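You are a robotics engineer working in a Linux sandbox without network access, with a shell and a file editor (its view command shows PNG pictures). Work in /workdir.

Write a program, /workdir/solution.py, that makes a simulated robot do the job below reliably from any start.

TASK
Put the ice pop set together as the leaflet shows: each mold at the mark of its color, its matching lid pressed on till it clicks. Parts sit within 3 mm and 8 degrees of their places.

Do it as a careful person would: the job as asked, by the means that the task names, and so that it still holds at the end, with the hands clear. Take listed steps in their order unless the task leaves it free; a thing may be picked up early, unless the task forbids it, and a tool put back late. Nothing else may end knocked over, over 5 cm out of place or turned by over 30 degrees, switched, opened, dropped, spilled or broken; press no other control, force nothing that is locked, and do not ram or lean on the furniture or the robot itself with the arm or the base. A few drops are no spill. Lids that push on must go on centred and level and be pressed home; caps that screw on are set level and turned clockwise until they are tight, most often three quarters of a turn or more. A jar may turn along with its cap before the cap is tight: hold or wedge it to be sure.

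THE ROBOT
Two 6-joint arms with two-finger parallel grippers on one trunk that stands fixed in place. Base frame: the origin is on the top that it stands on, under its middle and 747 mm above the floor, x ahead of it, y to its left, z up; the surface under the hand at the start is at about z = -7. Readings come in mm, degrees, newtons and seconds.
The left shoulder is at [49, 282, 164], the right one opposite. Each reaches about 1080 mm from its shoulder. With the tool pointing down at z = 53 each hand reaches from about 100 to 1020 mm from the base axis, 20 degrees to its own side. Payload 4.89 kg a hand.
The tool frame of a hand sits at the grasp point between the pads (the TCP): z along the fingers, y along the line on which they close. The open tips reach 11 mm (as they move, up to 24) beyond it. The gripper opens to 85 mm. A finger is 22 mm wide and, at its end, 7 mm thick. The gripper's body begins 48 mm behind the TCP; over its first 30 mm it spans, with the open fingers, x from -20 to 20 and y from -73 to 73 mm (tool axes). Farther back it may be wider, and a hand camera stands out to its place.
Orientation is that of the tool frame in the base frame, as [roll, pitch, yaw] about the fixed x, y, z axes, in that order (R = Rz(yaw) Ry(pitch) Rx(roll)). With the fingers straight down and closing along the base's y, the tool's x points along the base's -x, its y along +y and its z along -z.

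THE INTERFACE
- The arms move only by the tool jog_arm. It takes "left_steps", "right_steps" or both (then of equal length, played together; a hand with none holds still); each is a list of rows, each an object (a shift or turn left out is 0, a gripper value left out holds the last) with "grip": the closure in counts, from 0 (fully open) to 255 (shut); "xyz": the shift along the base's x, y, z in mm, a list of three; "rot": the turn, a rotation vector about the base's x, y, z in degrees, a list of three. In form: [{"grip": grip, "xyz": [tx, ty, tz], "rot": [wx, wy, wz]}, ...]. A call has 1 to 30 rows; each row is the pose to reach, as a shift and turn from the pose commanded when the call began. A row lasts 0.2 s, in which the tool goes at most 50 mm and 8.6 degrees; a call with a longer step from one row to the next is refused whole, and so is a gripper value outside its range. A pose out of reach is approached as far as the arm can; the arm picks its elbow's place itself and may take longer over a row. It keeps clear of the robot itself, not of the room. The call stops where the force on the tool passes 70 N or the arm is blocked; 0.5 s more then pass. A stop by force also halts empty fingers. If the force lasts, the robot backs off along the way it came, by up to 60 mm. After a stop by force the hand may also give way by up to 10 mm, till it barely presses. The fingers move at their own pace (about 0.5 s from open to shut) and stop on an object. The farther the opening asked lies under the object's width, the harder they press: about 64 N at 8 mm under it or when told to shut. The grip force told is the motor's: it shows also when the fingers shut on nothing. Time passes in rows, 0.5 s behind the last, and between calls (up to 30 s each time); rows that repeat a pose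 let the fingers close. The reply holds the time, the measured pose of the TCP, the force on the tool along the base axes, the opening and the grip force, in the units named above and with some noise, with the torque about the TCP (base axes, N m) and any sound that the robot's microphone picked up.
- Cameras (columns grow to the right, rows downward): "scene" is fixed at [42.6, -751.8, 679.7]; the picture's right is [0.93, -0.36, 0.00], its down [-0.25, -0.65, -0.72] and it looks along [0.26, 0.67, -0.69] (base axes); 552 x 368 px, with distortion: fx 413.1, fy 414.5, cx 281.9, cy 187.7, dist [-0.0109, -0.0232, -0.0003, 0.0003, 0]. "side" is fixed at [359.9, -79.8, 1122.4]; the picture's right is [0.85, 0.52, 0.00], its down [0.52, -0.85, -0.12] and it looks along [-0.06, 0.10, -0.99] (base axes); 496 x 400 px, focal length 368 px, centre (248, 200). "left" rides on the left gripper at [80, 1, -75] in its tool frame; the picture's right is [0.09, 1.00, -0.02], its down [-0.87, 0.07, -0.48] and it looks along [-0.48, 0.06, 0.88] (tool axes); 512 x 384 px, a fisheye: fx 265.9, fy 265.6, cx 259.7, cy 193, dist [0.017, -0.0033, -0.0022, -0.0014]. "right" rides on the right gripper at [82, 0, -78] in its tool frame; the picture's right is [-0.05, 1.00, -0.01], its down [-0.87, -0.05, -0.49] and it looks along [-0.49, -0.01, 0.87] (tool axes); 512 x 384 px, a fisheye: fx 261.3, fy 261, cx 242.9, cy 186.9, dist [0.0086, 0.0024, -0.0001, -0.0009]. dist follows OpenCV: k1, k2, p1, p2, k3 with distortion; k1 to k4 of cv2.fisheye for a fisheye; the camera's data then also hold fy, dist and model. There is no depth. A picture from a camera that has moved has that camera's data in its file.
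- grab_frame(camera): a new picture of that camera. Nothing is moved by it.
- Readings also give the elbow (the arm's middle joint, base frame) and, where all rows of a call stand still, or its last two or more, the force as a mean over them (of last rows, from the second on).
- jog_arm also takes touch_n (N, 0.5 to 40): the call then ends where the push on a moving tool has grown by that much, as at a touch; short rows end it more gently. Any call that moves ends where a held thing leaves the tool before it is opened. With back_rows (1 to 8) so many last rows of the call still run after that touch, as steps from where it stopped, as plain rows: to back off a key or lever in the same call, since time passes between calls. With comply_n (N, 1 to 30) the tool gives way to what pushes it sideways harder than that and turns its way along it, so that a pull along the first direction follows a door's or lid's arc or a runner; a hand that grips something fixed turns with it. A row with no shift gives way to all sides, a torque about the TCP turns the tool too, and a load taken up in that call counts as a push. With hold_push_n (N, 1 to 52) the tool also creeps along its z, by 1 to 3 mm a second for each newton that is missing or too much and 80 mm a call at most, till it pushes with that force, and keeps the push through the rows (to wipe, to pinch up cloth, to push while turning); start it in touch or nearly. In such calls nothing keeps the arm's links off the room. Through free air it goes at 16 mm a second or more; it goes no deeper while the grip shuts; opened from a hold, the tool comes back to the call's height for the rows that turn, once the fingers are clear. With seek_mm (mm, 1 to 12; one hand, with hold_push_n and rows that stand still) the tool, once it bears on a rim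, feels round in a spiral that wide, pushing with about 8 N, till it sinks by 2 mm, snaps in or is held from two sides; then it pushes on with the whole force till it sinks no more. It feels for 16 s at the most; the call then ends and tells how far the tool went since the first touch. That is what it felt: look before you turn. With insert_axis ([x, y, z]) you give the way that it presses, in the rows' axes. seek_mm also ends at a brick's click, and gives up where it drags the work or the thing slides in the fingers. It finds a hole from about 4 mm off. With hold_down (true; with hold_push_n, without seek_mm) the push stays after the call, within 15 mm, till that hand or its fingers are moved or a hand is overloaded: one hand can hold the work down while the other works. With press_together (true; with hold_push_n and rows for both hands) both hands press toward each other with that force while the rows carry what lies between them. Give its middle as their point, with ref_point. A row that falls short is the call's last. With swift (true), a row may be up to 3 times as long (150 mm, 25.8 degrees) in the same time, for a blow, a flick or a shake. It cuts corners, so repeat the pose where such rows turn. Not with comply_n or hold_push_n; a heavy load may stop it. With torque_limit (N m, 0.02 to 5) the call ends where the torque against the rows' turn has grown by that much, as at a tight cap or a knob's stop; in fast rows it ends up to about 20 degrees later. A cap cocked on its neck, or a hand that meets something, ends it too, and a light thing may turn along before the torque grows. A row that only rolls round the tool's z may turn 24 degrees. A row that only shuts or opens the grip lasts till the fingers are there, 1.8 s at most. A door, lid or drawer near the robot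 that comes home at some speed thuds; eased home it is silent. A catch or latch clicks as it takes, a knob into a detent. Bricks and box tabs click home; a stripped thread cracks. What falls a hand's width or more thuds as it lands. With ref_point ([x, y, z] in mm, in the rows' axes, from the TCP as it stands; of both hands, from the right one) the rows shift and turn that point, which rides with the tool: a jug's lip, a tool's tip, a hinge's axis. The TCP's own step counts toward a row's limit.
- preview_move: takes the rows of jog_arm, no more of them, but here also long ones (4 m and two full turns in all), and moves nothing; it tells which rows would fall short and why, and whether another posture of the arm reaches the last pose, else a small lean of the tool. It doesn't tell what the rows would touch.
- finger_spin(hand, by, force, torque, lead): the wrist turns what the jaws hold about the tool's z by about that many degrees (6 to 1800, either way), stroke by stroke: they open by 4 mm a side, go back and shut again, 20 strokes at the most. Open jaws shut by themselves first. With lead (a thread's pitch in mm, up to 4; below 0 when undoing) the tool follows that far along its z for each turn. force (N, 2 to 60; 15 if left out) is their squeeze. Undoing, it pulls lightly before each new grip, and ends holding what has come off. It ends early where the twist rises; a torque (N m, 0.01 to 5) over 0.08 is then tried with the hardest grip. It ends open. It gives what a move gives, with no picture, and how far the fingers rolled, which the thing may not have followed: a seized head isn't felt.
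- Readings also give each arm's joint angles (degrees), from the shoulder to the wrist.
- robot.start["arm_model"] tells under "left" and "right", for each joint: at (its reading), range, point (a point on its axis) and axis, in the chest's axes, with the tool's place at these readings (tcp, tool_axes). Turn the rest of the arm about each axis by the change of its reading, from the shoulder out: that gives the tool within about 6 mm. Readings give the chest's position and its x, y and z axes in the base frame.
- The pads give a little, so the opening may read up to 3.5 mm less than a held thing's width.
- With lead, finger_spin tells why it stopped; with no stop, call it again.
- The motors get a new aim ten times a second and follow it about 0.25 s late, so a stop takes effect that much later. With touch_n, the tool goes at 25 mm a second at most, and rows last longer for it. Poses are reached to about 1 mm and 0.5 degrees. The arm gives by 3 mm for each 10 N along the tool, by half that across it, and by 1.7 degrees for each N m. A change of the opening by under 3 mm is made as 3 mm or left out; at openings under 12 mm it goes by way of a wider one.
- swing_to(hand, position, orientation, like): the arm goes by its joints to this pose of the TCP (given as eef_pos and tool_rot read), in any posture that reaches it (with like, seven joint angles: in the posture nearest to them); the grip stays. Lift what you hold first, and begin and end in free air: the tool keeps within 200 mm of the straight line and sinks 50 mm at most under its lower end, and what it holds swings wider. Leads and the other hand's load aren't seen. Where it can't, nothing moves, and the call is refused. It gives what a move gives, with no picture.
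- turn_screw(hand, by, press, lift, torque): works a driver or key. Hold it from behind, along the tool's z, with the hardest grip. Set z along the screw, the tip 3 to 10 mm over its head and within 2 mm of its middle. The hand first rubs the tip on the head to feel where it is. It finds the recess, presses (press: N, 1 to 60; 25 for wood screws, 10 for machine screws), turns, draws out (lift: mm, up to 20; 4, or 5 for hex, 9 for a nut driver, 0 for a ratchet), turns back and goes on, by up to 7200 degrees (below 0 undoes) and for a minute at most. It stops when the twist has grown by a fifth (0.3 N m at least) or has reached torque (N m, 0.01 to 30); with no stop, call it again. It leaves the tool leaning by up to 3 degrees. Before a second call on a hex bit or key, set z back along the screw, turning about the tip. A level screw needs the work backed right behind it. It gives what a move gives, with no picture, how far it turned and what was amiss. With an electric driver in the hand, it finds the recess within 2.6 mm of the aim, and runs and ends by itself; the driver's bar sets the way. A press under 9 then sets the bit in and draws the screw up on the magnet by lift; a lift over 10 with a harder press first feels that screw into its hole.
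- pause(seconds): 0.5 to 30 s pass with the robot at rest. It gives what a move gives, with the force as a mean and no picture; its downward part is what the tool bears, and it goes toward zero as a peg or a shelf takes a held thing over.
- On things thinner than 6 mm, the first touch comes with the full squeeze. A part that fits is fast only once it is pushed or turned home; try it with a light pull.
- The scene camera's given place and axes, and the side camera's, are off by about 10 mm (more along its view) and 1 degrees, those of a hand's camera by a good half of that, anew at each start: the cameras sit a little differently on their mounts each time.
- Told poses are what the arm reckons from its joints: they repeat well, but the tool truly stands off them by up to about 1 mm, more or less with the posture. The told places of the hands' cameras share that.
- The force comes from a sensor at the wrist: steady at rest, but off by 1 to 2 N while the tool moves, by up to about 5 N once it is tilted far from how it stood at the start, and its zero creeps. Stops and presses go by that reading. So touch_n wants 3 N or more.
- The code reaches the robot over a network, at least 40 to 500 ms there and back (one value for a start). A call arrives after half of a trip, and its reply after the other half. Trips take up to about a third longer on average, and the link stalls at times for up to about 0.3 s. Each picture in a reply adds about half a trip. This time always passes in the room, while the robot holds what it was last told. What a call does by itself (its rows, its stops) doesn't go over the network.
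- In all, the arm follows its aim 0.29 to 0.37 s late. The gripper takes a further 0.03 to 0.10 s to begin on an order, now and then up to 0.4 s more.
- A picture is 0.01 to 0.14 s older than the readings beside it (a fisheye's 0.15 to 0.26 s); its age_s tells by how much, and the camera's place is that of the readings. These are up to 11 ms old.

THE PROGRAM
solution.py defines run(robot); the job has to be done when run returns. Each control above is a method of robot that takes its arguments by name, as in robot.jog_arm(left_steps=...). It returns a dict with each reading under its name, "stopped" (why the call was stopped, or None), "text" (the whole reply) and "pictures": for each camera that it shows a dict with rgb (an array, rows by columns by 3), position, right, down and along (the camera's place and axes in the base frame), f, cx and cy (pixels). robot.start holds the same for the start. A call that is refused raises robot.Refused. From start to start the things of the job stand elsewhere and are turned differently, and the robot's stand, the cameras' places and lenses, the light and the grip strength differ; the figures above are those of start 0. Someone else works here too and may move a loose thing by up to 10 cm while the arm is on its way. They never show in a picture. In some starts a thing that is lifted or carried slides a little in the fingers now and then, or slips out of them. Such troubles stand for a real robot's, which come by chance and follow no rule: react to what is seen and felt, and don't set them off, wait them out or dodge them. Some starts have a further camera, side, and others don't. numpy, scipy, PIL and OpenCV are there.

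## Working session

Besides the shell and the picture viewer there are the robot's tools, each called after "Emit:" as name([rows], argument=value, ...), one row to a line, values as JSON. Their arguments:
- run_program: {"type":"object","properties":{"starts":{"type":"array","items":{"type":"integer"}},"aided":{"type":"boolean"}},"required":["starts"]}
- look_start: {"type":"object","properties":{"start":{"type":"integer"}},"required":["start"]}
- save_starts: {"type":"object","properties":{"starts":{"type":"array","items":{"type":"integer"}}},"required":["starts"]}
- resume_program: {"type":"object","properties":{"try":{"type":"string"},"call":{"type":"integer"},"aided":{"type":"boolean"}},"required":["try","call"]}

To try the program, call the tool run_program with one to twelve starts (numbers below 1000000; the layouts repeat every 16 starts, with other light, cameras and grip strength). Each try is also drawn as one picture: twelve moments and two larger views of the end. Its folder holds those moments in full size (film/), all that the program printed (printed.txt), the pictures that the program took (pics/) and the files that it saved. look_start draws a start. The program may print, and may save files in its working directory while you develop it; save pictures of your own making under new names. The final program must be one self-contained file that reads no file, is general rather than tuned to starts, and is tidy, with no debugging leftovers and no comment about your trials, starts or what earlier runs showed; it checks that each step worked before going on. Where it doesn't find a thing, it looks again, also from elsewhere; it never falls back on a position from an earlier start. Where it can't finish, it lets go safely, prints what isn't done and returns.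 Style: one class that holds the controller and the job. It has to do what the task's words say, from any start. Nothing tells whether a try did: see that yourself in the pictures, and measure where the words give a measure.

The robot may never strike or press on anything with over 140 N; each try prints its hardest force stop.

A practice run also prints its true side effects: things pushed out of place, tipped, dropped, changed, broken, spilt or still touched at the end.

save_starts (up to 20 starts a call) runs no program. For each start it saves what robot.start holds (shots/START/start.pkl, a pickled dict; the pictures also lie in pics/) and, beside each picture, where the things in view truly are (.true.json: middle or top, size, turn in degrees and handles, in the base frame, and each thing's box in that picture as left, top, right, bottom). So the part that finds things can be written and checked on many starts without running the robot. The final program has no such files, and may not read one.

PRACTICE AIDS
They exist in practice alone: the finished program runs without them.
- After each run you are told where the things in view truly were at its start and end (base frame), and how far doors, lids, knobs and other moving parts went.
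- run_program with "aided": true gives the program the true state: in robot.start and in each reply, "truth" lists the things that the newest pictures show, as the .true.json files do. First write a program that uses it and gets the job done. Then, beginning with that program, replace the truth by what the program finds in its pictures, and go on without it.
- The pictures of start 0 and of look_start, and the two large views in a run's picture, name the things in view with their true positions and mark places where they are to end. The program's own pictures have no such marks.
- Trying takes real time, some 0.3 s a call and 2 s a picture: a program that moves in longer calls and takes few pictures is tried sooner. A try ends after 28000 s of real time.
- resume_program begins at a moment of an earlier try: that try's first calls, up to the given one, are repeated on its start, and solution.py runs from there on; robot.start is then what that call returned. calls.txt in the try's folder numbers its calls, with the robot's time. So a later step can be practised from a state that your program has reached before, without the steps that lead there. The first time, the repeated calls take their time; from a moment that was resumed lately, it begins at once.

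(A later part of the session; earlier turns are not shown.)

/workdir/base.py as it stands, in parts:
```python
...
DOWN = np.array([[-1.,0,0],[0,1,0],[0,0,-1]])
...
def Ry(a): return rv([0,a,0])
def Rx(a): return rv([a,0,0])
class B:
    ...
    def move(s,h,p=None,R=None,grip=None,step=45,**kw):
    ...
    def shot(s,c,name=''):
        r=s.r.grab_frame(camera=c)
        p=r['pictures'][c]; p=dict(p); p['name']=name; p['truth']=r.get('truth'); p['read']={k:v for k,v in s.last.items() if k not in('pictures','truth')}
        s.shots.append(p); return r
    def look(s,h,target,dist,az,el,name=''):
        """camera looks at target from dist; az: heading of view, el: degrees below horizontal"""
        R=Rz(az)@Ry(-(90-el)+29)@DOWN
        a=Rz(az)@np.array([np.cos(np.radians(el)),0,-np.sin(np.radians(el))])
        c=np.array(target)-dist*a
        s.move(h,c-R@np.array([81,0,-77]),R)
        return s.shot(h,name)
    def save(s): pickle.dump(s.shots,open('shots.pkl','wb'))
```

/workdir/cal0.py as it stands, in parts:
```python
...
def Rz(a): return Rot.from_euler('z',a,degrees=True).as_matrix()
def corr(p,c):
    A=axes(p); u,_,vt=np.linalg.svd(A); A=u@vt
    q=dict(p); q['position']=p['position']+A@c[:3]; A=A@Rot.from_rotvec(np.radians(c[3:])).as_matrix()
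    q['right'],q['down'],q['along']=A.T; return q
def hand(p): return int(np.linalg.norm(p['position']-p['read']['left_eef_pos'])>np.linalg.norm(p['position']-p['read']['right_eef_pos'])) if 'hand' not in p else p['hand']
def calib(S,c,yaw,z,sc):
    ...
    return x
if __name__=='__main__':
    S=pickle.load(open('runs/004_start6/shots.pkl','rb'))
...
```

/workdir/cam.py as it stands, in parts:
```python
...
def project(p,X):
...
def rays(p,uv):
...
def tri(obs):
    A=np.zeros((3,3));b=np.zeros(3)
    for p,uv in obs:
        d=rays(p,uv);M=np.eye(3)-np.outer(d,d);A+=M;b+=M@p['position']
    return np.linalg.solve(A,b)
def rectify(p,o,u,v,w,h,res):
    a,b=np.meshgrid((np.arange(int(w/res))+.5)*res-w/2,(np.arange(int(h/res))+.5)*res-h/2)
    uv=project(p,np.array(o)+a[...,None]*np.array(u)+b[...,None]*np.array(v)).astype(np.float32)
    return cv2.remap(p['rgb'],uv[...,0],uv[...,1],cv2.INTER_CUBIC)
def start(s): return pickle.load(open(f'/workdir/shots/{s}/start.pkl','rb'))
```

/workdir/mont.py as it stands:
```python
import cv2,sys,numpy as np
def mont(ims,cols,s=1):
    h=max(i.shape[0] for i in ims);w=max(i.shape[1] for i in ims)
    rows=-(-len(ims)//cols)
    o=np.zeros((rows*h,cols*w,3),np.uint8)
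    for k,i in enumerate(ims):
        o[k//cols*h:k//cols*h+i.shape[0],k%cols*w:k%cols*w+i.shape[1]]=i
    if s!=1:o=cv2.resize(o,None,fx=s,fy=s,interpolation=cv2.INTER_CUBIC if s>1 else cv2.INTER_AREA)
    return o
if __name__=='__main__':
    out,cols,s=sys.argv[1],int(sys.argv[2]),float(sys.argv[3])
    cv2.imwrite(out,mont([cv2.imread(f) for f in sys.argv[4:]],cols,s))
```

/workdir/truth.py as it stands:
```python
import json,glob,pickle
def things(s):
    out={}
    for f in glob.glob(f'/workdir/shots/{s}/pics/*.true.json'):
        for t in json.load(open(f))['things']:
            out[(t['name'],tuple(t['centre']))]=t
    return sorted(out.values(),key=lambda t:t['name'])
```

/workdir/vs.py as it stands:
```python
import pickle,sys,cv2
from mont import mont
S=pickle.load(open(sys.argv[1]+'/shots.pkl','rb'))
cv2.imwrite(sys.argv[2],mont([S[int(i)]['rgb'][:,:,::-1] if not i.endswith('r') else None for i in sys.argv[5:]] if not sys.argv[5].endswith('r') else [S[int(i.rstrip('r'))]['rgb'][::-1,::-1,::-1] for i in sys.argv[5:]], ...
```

View /workdir/v/a.png

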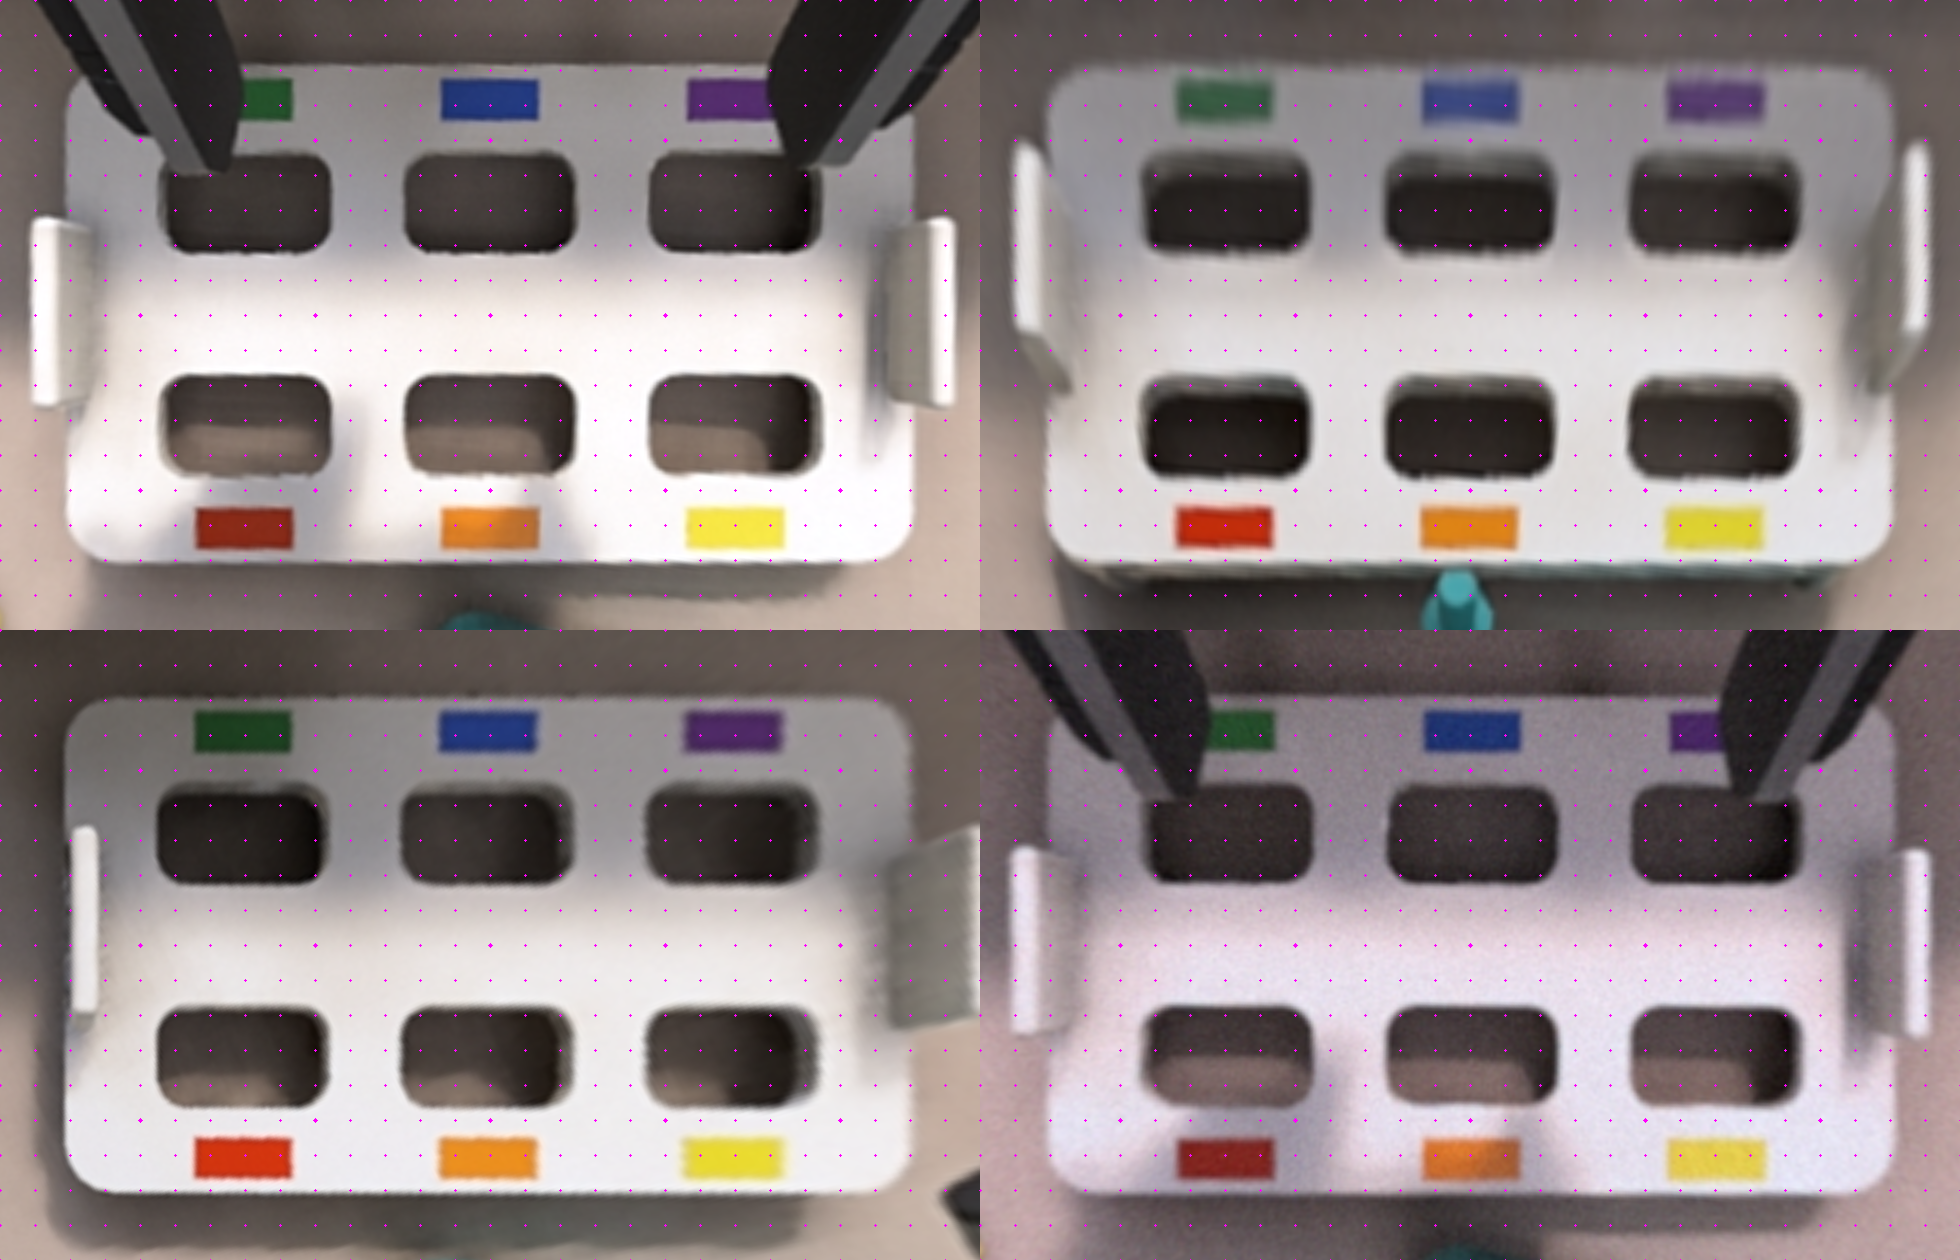

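```bash
cd /workdir
cat base.py - > solution.py <<'E'
def run(robot):
    b=B(robot)
    c=np.array([462,32,20])
    b.move('right',[480,-420,330],DOWN)
    for h,m in(('left',1),('right',-1)):
        b.move(h,[420,150*m,300],DOWN)
        for d,az,el in[(260,0,61),(240,-60,55),(220,-110,75),(330,-60,90),(300,0,45),(240,60,55),(220,110,75),(180,60,90)]:
            b.look(h,c,d,az,el,'cal')
        b.move(h,[400,150*m,300],DOWN)
        if h=='left':
            for d,az,el in[(260,0,90),(260,-60,60),(260,-110,55),(300,-140,60)]: b.look(h,[231,14,30],d,az,el,'stand')
            b.move(h,[420,280,200],DOWN)
            b.look(h,[462,130,10],200,-90,28,'socket')
            for d,az,el in[(150,0,90),(160,0,55),(170,-83,45),(170,97,45),(160,140,60)]:
                b.move(h,[393,286,150],Rz(az/2)@DOWN); b.look(h,[393,286,15],d,az,el,'mold')
        else:
            for d,az,el in[(150,53,90),(160,53,50),(170,-37,45),(170,-127,50),(160,120,50)]:
                b.move(h,[454,-231,200],Rz(az/2)@DOWN); b.look(h,[454,-231,18],d,az,el,'lid')
        b.move(h,[480,420*m,330],DOWN)
    b.move('right',[450,-150,380],Rz(90)@Ry(-55)@DOWN)
    b.move('left',[450,60,200],DOWN); b.shot('right','grip')
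    for g in (0,170,255):
        b.move('left',[450,60,200],Rz(-90)@DOWN,grip=g); b.move('left',grip=g); b.shot('right','grip%d'%g); b.shot('left','own%d'%g)
    b.move('left',[450,100,200],DOWN);b.move('left',[450,100,200],Rz(90)@DOWN); b.shot('right','grip')
    b.save()
E
sed -i 's/^        print(h,.->.*/        if np.linalg.norm(s.pose(h)[0]-p)>3 or s.last["stopped"]: print(h,"->",np.round(p,1),s.last[h+"_eef_pos"],s.last[h+"_joint angles"],s.last["stopped"])/' solution.py base.py
```

```text
(no output)
```

Emit:
run_program(starts=[22], aided=true)

```text
start 22: the program ran to its end; ended at 133 s after 98 calls; force stops 0; side effects: none; picture: runs/005_start22/film.png
truly, at the start (base frame, mm): ice pop stand middle [231.0, 14.0, 35.0], turned 162.0 degrees; mold frame middle [462.0, 32.0, 20.0], turned -91.0 degrees; ice pop mold middle [393.0, 286.0, 15.0], turned -83.0 degrees; ice pop mold middle [218.0, 215.0, 15.0], turned -101.0 degrees; ice pop mold middle [342.0, 210.0, 15.0], turned 88.0 degrees; ice pop mold middle [293.0, 423.0, 15.0], turned -84.0 degrees; ice pop mold middle [460.0, 392.0, 15.0], turned 81.0 degrees; ice pop mold middle [214.0, 326.0, 15.0], turned -82.0 degrees; stick lid middle [232.0, -349.0, 57.0], turned 94.0 degrees; stick lid middle [451.0, -234.0, 18.0], turned 143.0 degrees; stick lid middle [272.0, -174.0, 18.0], turned 18.0 degrees; stick lid middle [171.0, -344.0, 57.0], turned -101.0 degrees; stick lid middle [432.0, -364.0, 18.0], turned -25.0 degrees; stick lid middle [239.0, -261.0, 57.0], turned -87.0 degrees; ice pop set leaflet middle [687.0, 3.0, 141.0], turned -90.0 degrees
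truly, at the end (base frame, mm): ice pop stand middle [231.0, 14.0, 35.0], turned 162.0 degrees; mold frame middle [501.0, -51.0, 20.0], turned -90.0 degrees; ice pop mold middle [393.0, 286.0, 15.0], turned -83.0 degrees; ice pop mold middle [218.0, 215.0, 15.0], turned -101.0 degrees; ice pop mold middle [342.0, 210.0, 15.0], turned 88.0 degrees; ice pop mold middle [293.0, 423.0, 15.0], turned -84.0 degrees; ice pop mold middle [460.0, 392.0, 15.0], turned 81.0 degrees; ice pop mold middle [214.0, 326.0, 15.0], turned -82.0 degrees; stick lid middle [232.0, -349.0, 57.0], turned 94.0 degrees; stick lid middle [451.0, -234.0, 18.0], turned 143.0 degrees; stick lid middle [272.0, -174.0, 18.0], turned 18.0 degrees; stick lid middle [171.0, -344.0, 57.0], turned -101.0 degrees; stick lid middle [432.0, -364.0, 18.0], turned -25.0 degrees; stick lid middle [239.0, -261.0, 57.0], turned -87.0 degrees; ice pop set leaflet middle [687.0, 3.0, 141.0], turned -90.0 degrees; drying block middle [236.0, -305.0, 28.0], turned -94.0 degrees
right -> [ 454. -231.  200.] [461.3, -223.2, 112.1] [10.7, 6.2, 0.0, 118.0, 115.1, 93.6, 175.1] None
right -> [ 458.3 -238.5   80.4] [462.3, -223.8, 112.2] [10.6, 6.2, 0.0, 117.9, 115.1, 93.6, 175.5] None
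```

```bash
cd /workdir; python3 vs.py runs/005_start22 v/a.png 8 0.45 0r 1 2 3 4 5 6 7 8 9 10 11 13 14 18 19;  python3 vs.py runs/005_start22 v/b.png 3 1.2 12r 31 32 34 36 38
```

```text
(no output)
```

View /workdir/v/a.png

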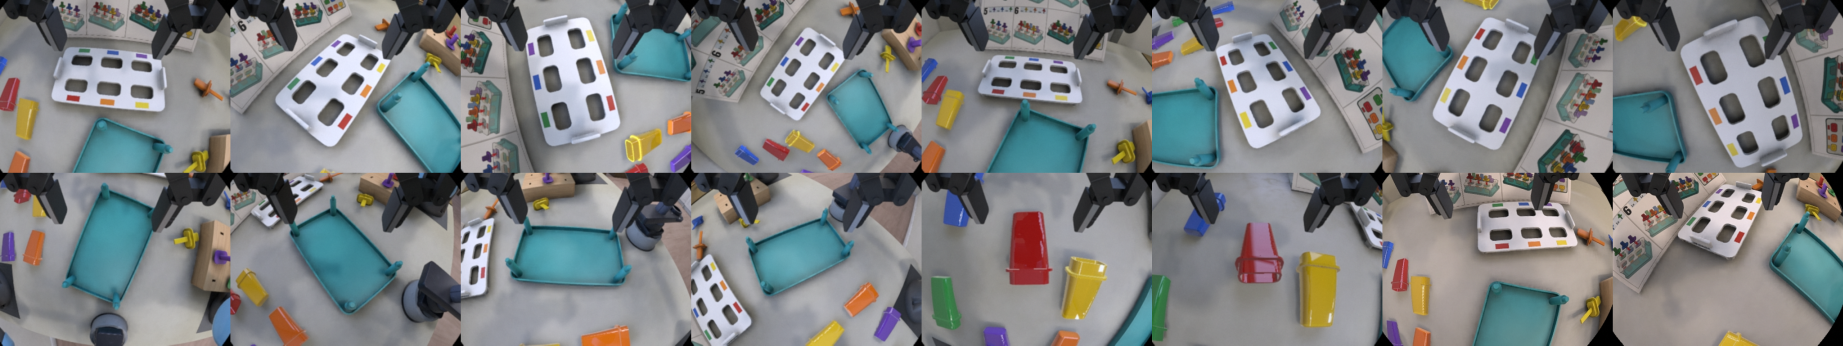

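View /workdir/v/b.png

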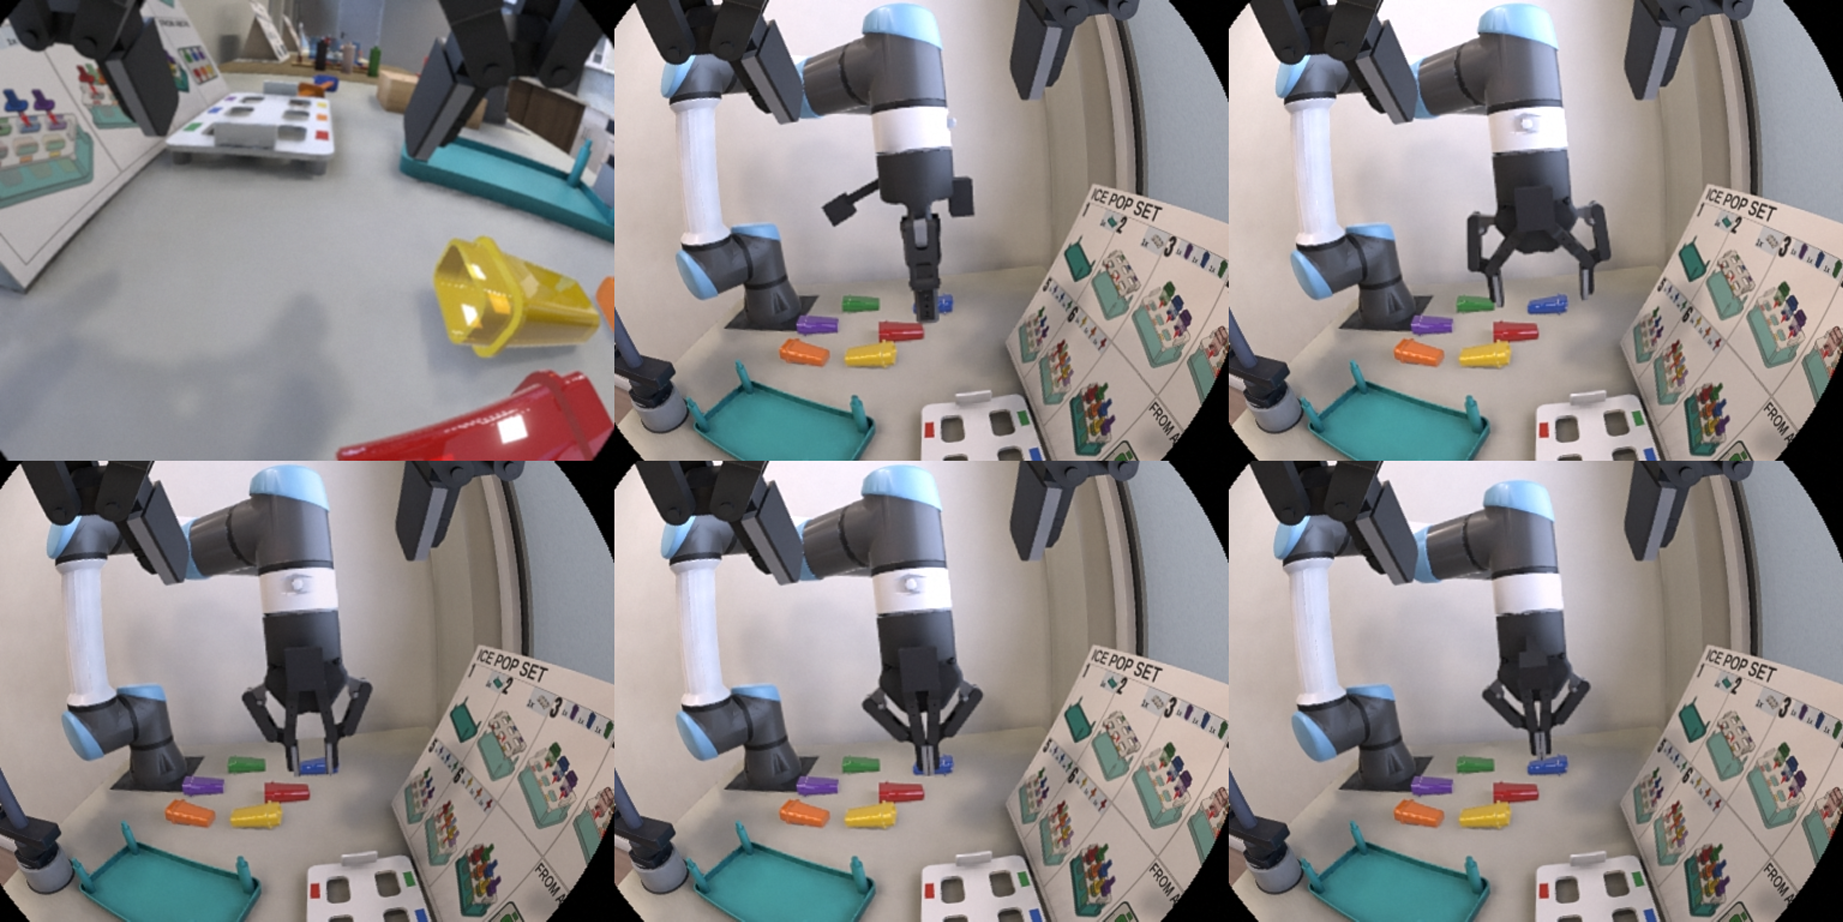

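```bash
cd /workdir; cat > geo.py <<'E'
from cal0 import *
import sys,os
def ring(w,d,r,z,n=5,c=(0,0)):
    a=np.concatenate([np.linspace(k*90,k*90+90,n) for k in range(4)]);a=np.radians(a)
    sx=np.repeat([1,-1,-1,1],n);sy=np.repeat([1,1,-1,-1],n)
    return np.c_[c[0]+sx*(w/2-r)+r*np.cos(a),c[1]+sy*(d/2-r)+r*np.sin(a),np.full(4*n,z)]
def prism(w,d,r,z0,z1,c=(0,0)): return np.r_[ring(w,d,r,z0,c=c),ring(w,d,r,z1,c=c)]
def mold(g): return [np.r_[ring(g[0],g[1],g[2],0),ring(g[3],g[4],g[5],g[6]),ring(g[11],g[12],g[5],g[13])],prism(g[8],g[9],g[10],g[6],g[7])]
def lid(g): return [prism(g[0],g[1],1,0,g[2]),prism(g[3],g[4],6.5,g[2],g[5]),prism(g[6],g[7],g[8],g[5],g[9]),prism(g[10],g[11],g[12],g[9],g[13])]
def stand(g):
    o=[prism(g[0],g[1],g[2],0,g[3])]
    for a in(-1,1):
        for b in(-1,1):
            c=(a*g[4],b*g[5]); o+=[prism(g[6],g[6],g[6]/2,3,g[7],c),np.r_[prism(g[8],g[8],g[8]/2,g[7],g[9]-2,c),ring(g[10],g[10],g[10]/2,g[9],c=c)]]
    return o
def outline(pieces,eye,ds):
    V=np.concatenate(pieces);w=V.mean(0)-eye;D=np.linalg.norm(w);w/=D
    u=np.cross(w,[.3,.5,.81]);u/=np.linalg.norm(u);v=np.cross(w,u)
    flat=lambda P:(np.c_[(P-eye)@u,(P-eye)@v]/((P-eye)@w)[:,None]*D).astype(np.float32)
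    q=flat(V);H=[];o=0
    for P in pieces: H.append(o+cv2.convexHull(q[o:o+len(P)],returnPoints=False)[:,0]);o+=len(P)
    A=[];B=[];T=[]
    for i,h in enumerate(H):
        n=np.roll(h,-1);L=np.linalg.norm(q[n]-q[h],axis=1);c=np.r_[0,np.cumsum(L)]
        s=np.arange(ds/2,c[-1],ds);k=np.searchsorted(c,s)-1;t=(s-c[k])/L[k]
        X=flat(V[h[k]]*(1-t[:,None])+V[n[k]]*t[:,None])
        ok=np.array([all(cv2.pointPolygonTest(q[g],tuple(map(float,x)),True)<-.8 for j,g in enumerate(H) if j!=i) for x in X])
        A+=list(h[k][ok]);B+=list(n[k][ok]);T+=list(t[ok])
    A,B,T=np.array(A),np.array(B),np.array(T)[:,None]
    X=V[A]*(1-T)+V[B]*T;N=np.cross(V[B]-V[A],X-eye);N/=np.linalg.norm(N,axis=1)[:,None]
    return A,B,T,X,N
def samp(im,uv): uv=uv.astype(np.float32);return cv2.remap(im,uv[...,0],uv[...,1],cv2.INTER_LINEAR)
def fit(views,fn,g,R,t,hue,ds=1.,prior=.3,out='v/a.png',zoom=3):
    g=np.array(g,float);g0=g.copy();t=np.array(t,float);off=np.zeros((len(views),3))
    for rng in (8,6,4,3,2,2,2):
        obs=[];vis=[]
        for i,p in enumerate(views):
            A,B,T,X,N=outline(fn(g),(p['position']-t-off[i])@R,ds)
            X=X@R.T+t+off[i];N=N@R.T;s=np.linalg.norm(X-p['position'],axis=1)/p['f']
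            k=np.arange(-rng-2,rng+2.01,.25)
            uv=project(p,X[:,None]+N[:,None]*(s[:,None]*k)[...,None]);c=samp(p['rgb'].astype(np.float32),uv)
            hsv=cv2.cvtColor(c/255,cv2.COLOR_RGB2HSV);m=np.clip((hsv[...,1]-.2)/.25,0,1)*(np.abs((hsv[...,0]-hue+180)%360-180)<22)
            G=np.linalg.norm(c[:,11:-5]-c[:,5:-11],axis=2);M=m[:,:-16]-m[:,16:]
            j=(G*(M>.4)).argmax(1);r=np.arange(len(j));ok=(M[r,j]>.4)&(c[r,j+16].max(1)>45)
            Y=X+N*(s*k[j+8])[:,None];obs.append((A[ok],B[ok],T[ok],Y[ok],N[ok],s[ok]));vis.append((project(p,X),ok))
        def res(x):
            V=np.concatenate(fn(x[6:6+len(g)]))@(Rot.from_rotvec(x[3:6]).as_matrix()@R).T+t+x[:3];O=x[6+len(g):].reshape(-1,3)
            return np.concatenate([((V[A]*(1-T)+V[B]*T+o-Y)*N).sum(1)/s for (A,B,T,Y,N,s),o in zip(obs,O)]+[(x[6:6+len(g)]-g0)*prior]+[O.ravel()*.5]*8)
        r=least_squares(res,np.r_[np.zeros(6),g,off.ravel()],loss='soft_l1',f_scale=.4,max_nfev=30);x=r.x
        R=Rot.from_rotvec(x[3:6]).as_matrix()@R;t=t+x[:3];off=x[6+len(g):].reshape(-1,3);g=x[6:6+len(g)]
    print(fn.__name__,'med',np.median(abs(r.fun)).round(2),'g',g.round(1).tolist(),'t',t.round(1),Rot.from_matrix(R).as_euler('ZXZ',degrees=True).round(1),'off',abs(off).max().round(2))
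    ims=[]
    for p,(uv,ok) in zip(views,vis):
        c=(uv.min(0)+uv.max(0))/2;M=np.array([[zoom,0,240-zoom*c[0]],[0,zoom,240-zoom*c[1]]])
        im=cv2.warpAffine(p['rgb'][:,:,::-1],M,(480,480),flags=cv2.INTER_CUBIC)
        for q,o in zip(uv,ok): x,y=np.round(zoom*(q-c)+240).astype(int); cv2.circle(im,(x,y),0,(0,255,0) if o else (255,0,0),-1)
        ims.append(im)
    return ims
if __name__=='__main__':
    if not os.path.exists('v/q22.pkl'):
        S=pickle.load(open('runs/005_start22/shots.pkl','rb'))
        for i,p in enumerate(S): p['hand']=int(abs(p['f']-S[0]['f'])>.01)
        x=np.r_[calib(S[:8],[462,32],-91,0,1)[:6],calib(S[18:26],[501,-51],-90,0,1)[6:12]]
        pickle.dump([corr(p,x[6*hand(p):6*hand(p)+6]) for p in S],open('v/q22.pkl','wb'))
    Q=pickle.load(open('v/q22.pkl','rb'))
    E=lambda y,t:Rot.from_euler('ZX',[y,t],degrees=True).as_matrix()
    R=E(-83,84);ims=fit(Q[13:18],mold,[36,18,7,48,28,8,72,74,56,36,11,50,30,86],R,[393,286,15]-R[:,2]*43,0,zoom=2.5)[:4]
    R=E(143,106);ims+=fit(Q[26:31],lid,[13,4,48,45,25,54,54,34,11,57,26,11,4,97],R,[451,-234,18]-R[:,2]*48.5,22,zoom=2.5)[:4]
    ims+=fit(Q[8:12],stand,[252,152,15,16,110,60,14,60,8,71,6],E(162,0),[231,14,0],180,zoom=1.5)
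    cv2.imwrite('v/a.png',mont(ims,4))
    ims=[]
    for i in (31,32,34):
        p=Q[i];im=rectify(p,np.array(p['read']['left_eef_pos'])+[0,0,140],[1,0,0],[0,0,-1],260,360,.5)[:,:,::-1].copy()
        for a in range(-130,131,10):
            for b in range(-40,321,10): cv2.circle(im,((a+130)*2,(320-b)*2),2 if a%50==0 and b%50==0 else 0,(0,255,0),-1)
        ims.append(im)
    cv2.imwrite('v/b.png',mont(ims,3))
E
python3 geo.py 2>&1 | grep -v Warn | tail -22
```

```text
42 0.1703544964444319 1.159198122360394 [-2.33  0.13  0.04  0.11  0.58 -0.46  0.    0.    0.    0.    0.    0.  ]
42 0.17375877323186728 1.2504420363997724 [-2.29  0.16  0.11  0.11  0.57 -0.46 -0.    0.   -0.   -0.   -0.    0.  ]
42 0.1764277369763505 1.2504726549590879 [-2.3   0.15  0.1   0.11  0.58 -0.47 -0.   -0.   -0.    0.    0.    0.  ]
[[-68.51 -62.19  20.21]
 [  1.83 -61.29  20.4 ]
 [ 71.99 -60.3   20.81]
 [-69.69  60.51  19.67]
 [  0.28  61.21  20.48]
 [ 70.61  62.04  20.79]] [26.75 10.75]
46 0.18110383848508604 0.48356297019197153 [ 0.    0.    0.    0.    0.    0.   -6.46 -4.07 -2.69 -0.05  0.1  -0.07]
46 0.17144502562676678 0.48451660046446055 [ 0.    0.    0.    0.    0.    0.   -6.44 -4.14 -2.87 -0.06  0.1  -0.08]
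46 0.17651563499570955 0.48318919877506844 [ 0.    0.    0.    0.    0.    0.   -6.46 -4.14 -2.85 -0.06  0.1  -0.08]
46 0.1771508684132499 0.4841300735324774 [ 0.    0.    0.    0.    0.    0.   -6.46 -4.13 -2.87 -0.06  0.1  -0.08]
[[-70.86 -60.37  19.68]
 [ -1.6  -60.53  19.55]
 [ 68.01 -60.71  19.2 ]
 [-70.58  60.53  19.71]
 [ -1.4   60.35  19.55]
 [ 68.16  60.25  19.19]] [27.   11.25]
mold med 0.28 g [35.9, 17.8, 3.9, 47.3, 29.3, 10.3, 69.1, 71.0, 56.2, 36.7, 13.2, 47.9, 29.0, 86.1] t [435.8 291.7  10.1] [-83.1  83.4  -1.5] off 0.92
lid med 0.24 g [11.9, 3.2, 48.5, 39.3, 21.6, 54.3, 52.7, 32.5, 10.2, 56.6, 23.9, 11.1, 6.6, 94.5] t [ 423.6 -270.6   32. ] [143.3 106.    0.5] off 0.85
stand med 0.25 g [250.9, 150.0, 19.8, 5.4, 108.5, 58.4, 15.5, 49.7, 9.3, 62.0, 6.4] t [231.6  12.9   9.5] [147.3   0.3  15.3] off 2.36
```

View /workdir/v/a.png

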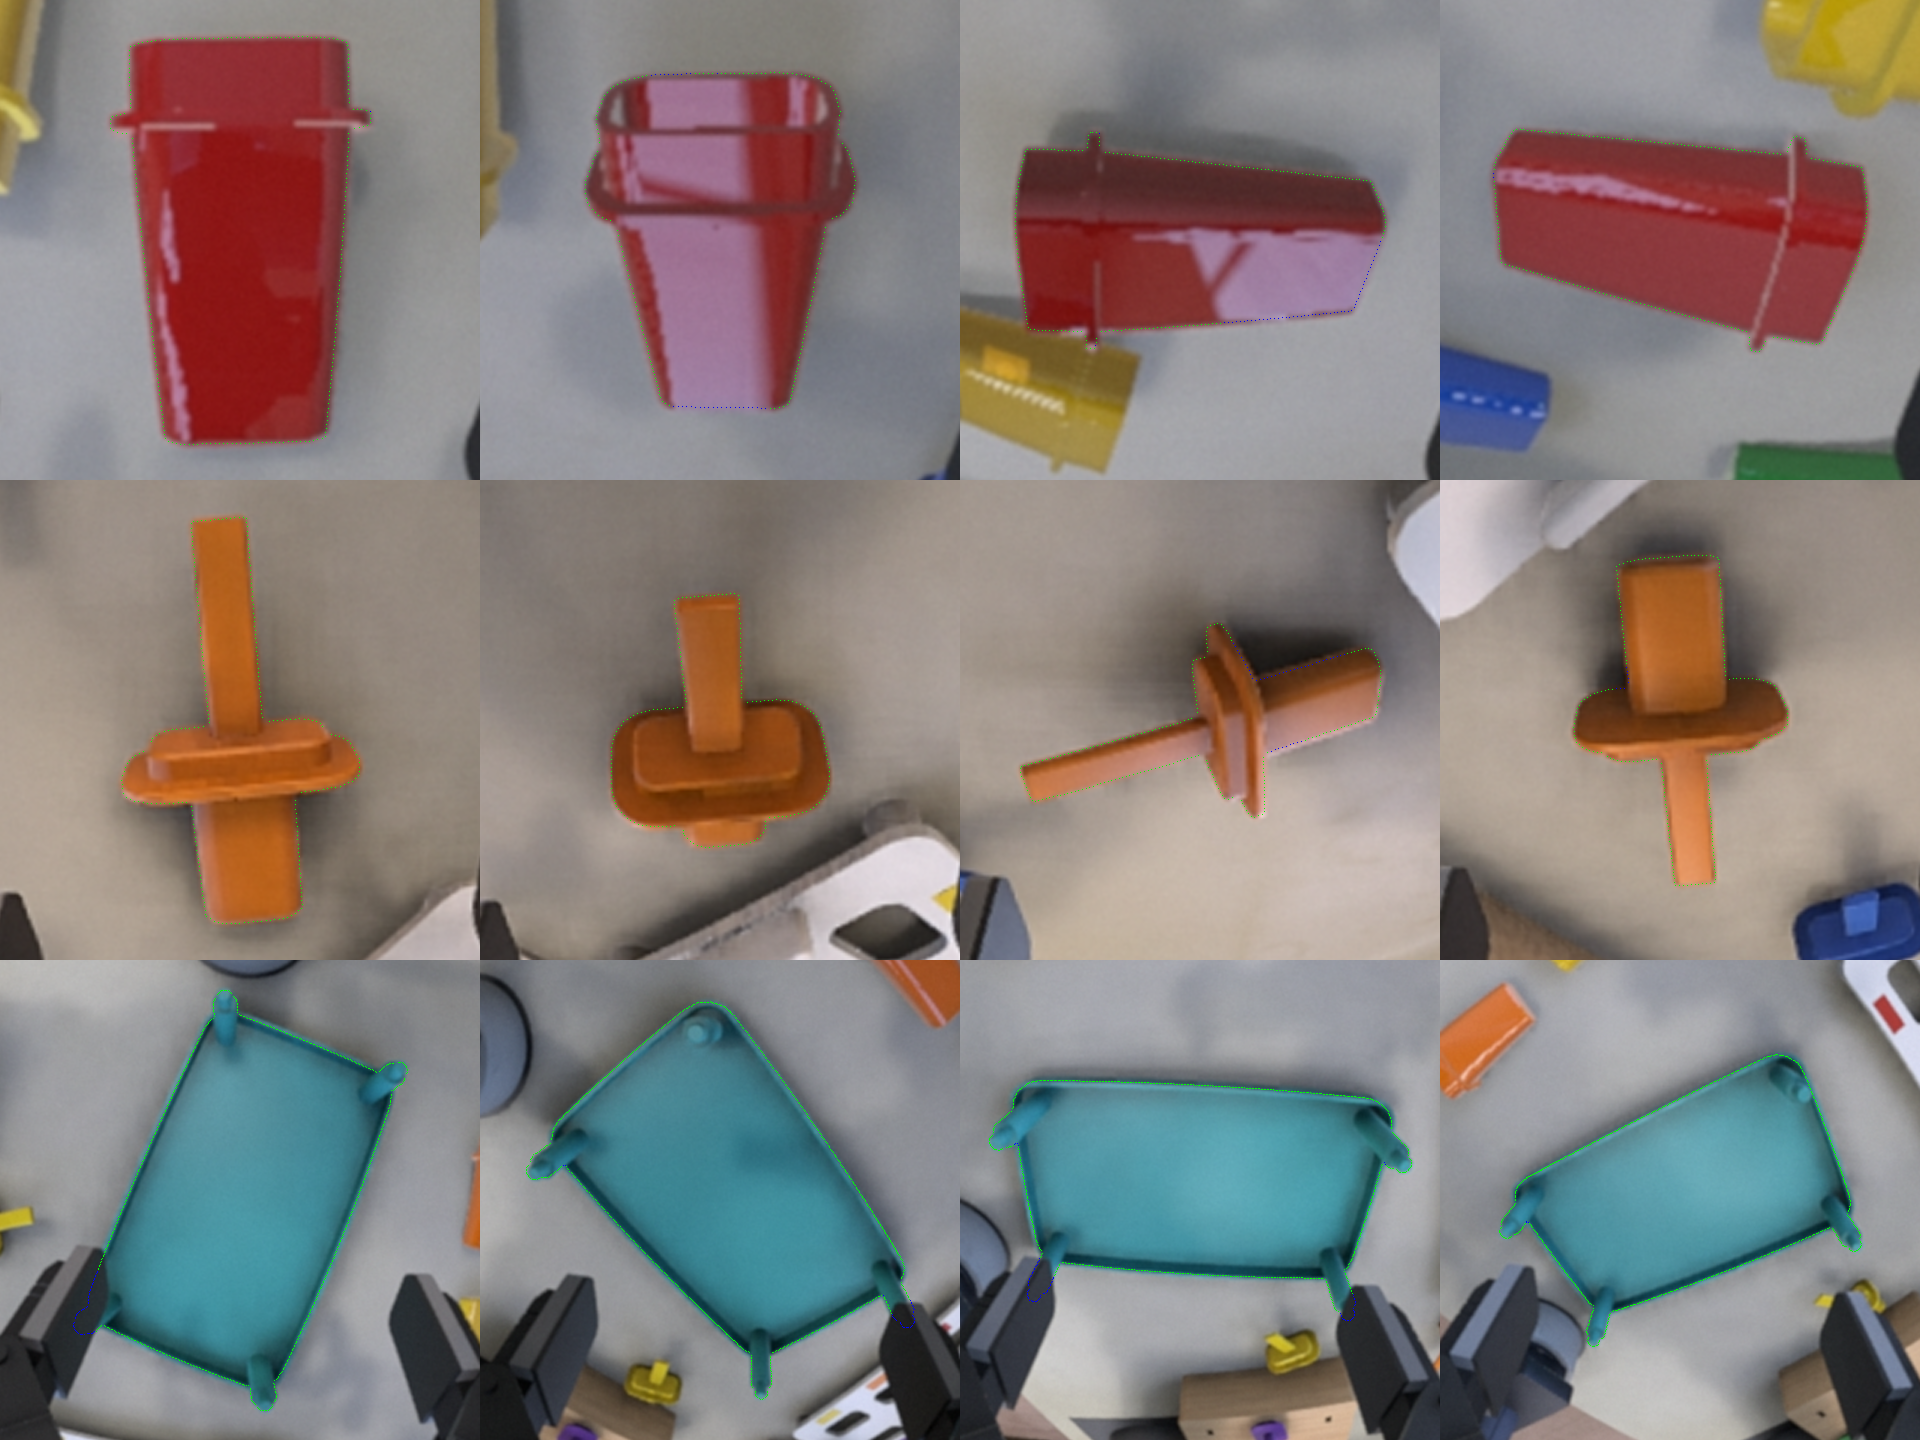

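View /workdir/v/b.png

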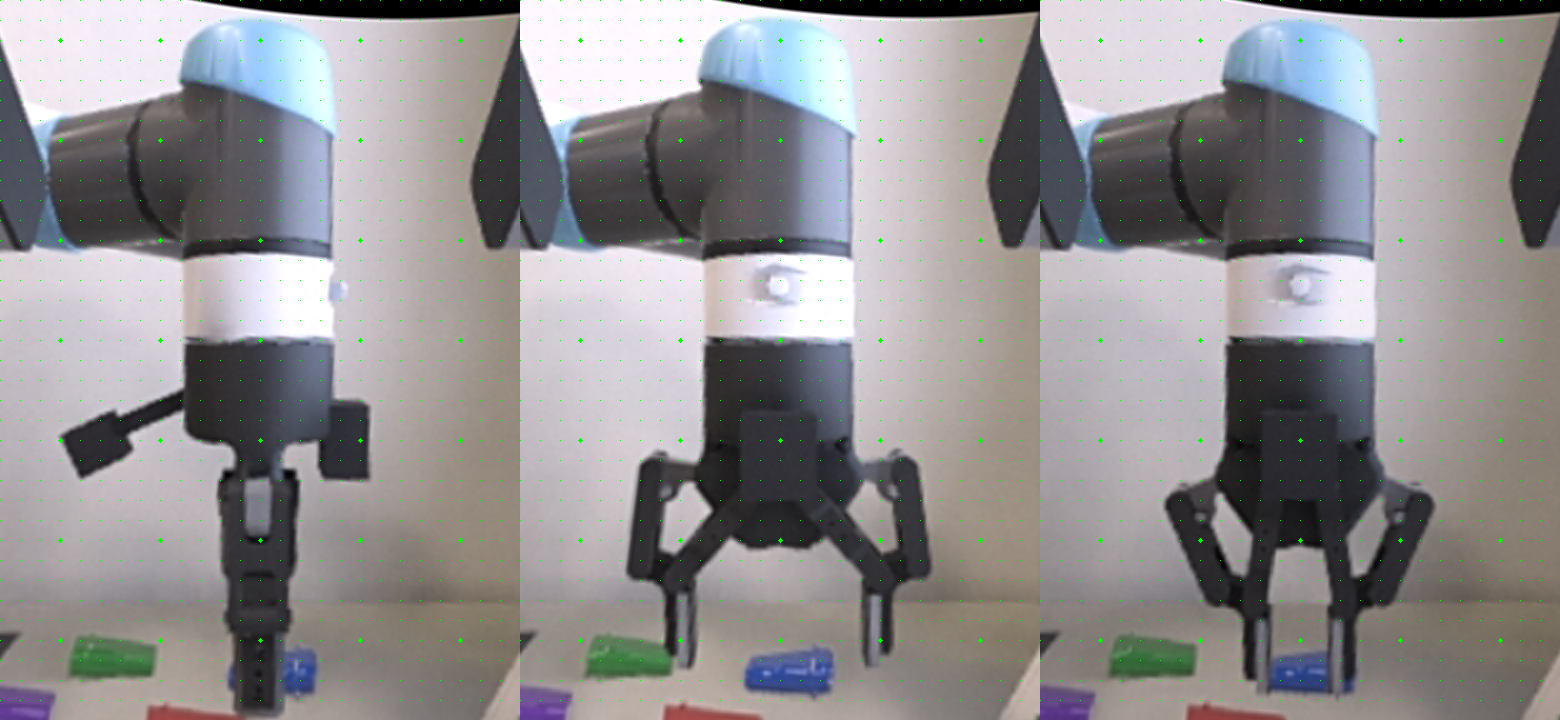

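```bash
cd /workdir
python3 -c "
from cam import *
from mont import mont
from truth import things
Q,x=pickle.load(open('v/q6.pkl','rb'))
def px(x,y,col,row): return [511-(x/.95-512*col),383-(y/.95-384*row)]
a,b=Q[9],Q[22]
print('foot top',tri([(a,px(243,185,0,0)),(b,px(232,552,0,1))]))
print('pole low',tri([(a,px(245,155,0,0)),(b,px(224,525,0,1))]))
print('knob',tri([(a,px(268,142,0,0)),(b,px(197,510,0,1))]))
print('front',tri([(a,px(212,168,0,0)),(b,px(262,531,0,1))]))
def plane(p,u,v): n=np.cross(rays(p,u),rays(p,v));return n,n@p['position']
n1,d1=plane(a,px(245,150,0,0),px(266,2,0,0));n2,d2=plane(b,px(224,520,0,1),px(195,368,0,1))
for z in (100,200,400,600): print(np.linalg.solve([n1,n2,[0,0,1]],[d1,d2,z]).round())
ims=[]
for s in range(16):
    z=[t for t in things(s) if 'stand' in t['name']][0]['foot_top_z'][0]
    im=rectify(start(s)['pictures']['side'],[350,0,z],[0,-1,0],[-1,0,0],1900,1300,4)[:,:,::-1].copy()
    for a in range(-200,1000,100):
        for b in range(-900,1000,100): cv2.circle(im,(int((950-b)/4),int((1000-a)/4)),3 if a==0 and b==0 else 1,(0,255,0) if b%300 else (0,0,255),-1)
    ims.append(im)
cv2.imwrite('v/room.png',mont(ims,4))
"
```

```text
foot top [ 3.02494942  1.19106649 43.26338881]
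pole low [ -9.34496017  -4.00455849 104.37363699]
knob [-82.84649463  -3.19829579 112.45128194]
front [ 7.47891955e+01 -9.03941283e-03  1.15742733e+02]
[ -6.  -3. 100.]
[-26.  -0. 200.]
[-68.   5. 400.]
[-109.    9.  600.]
```

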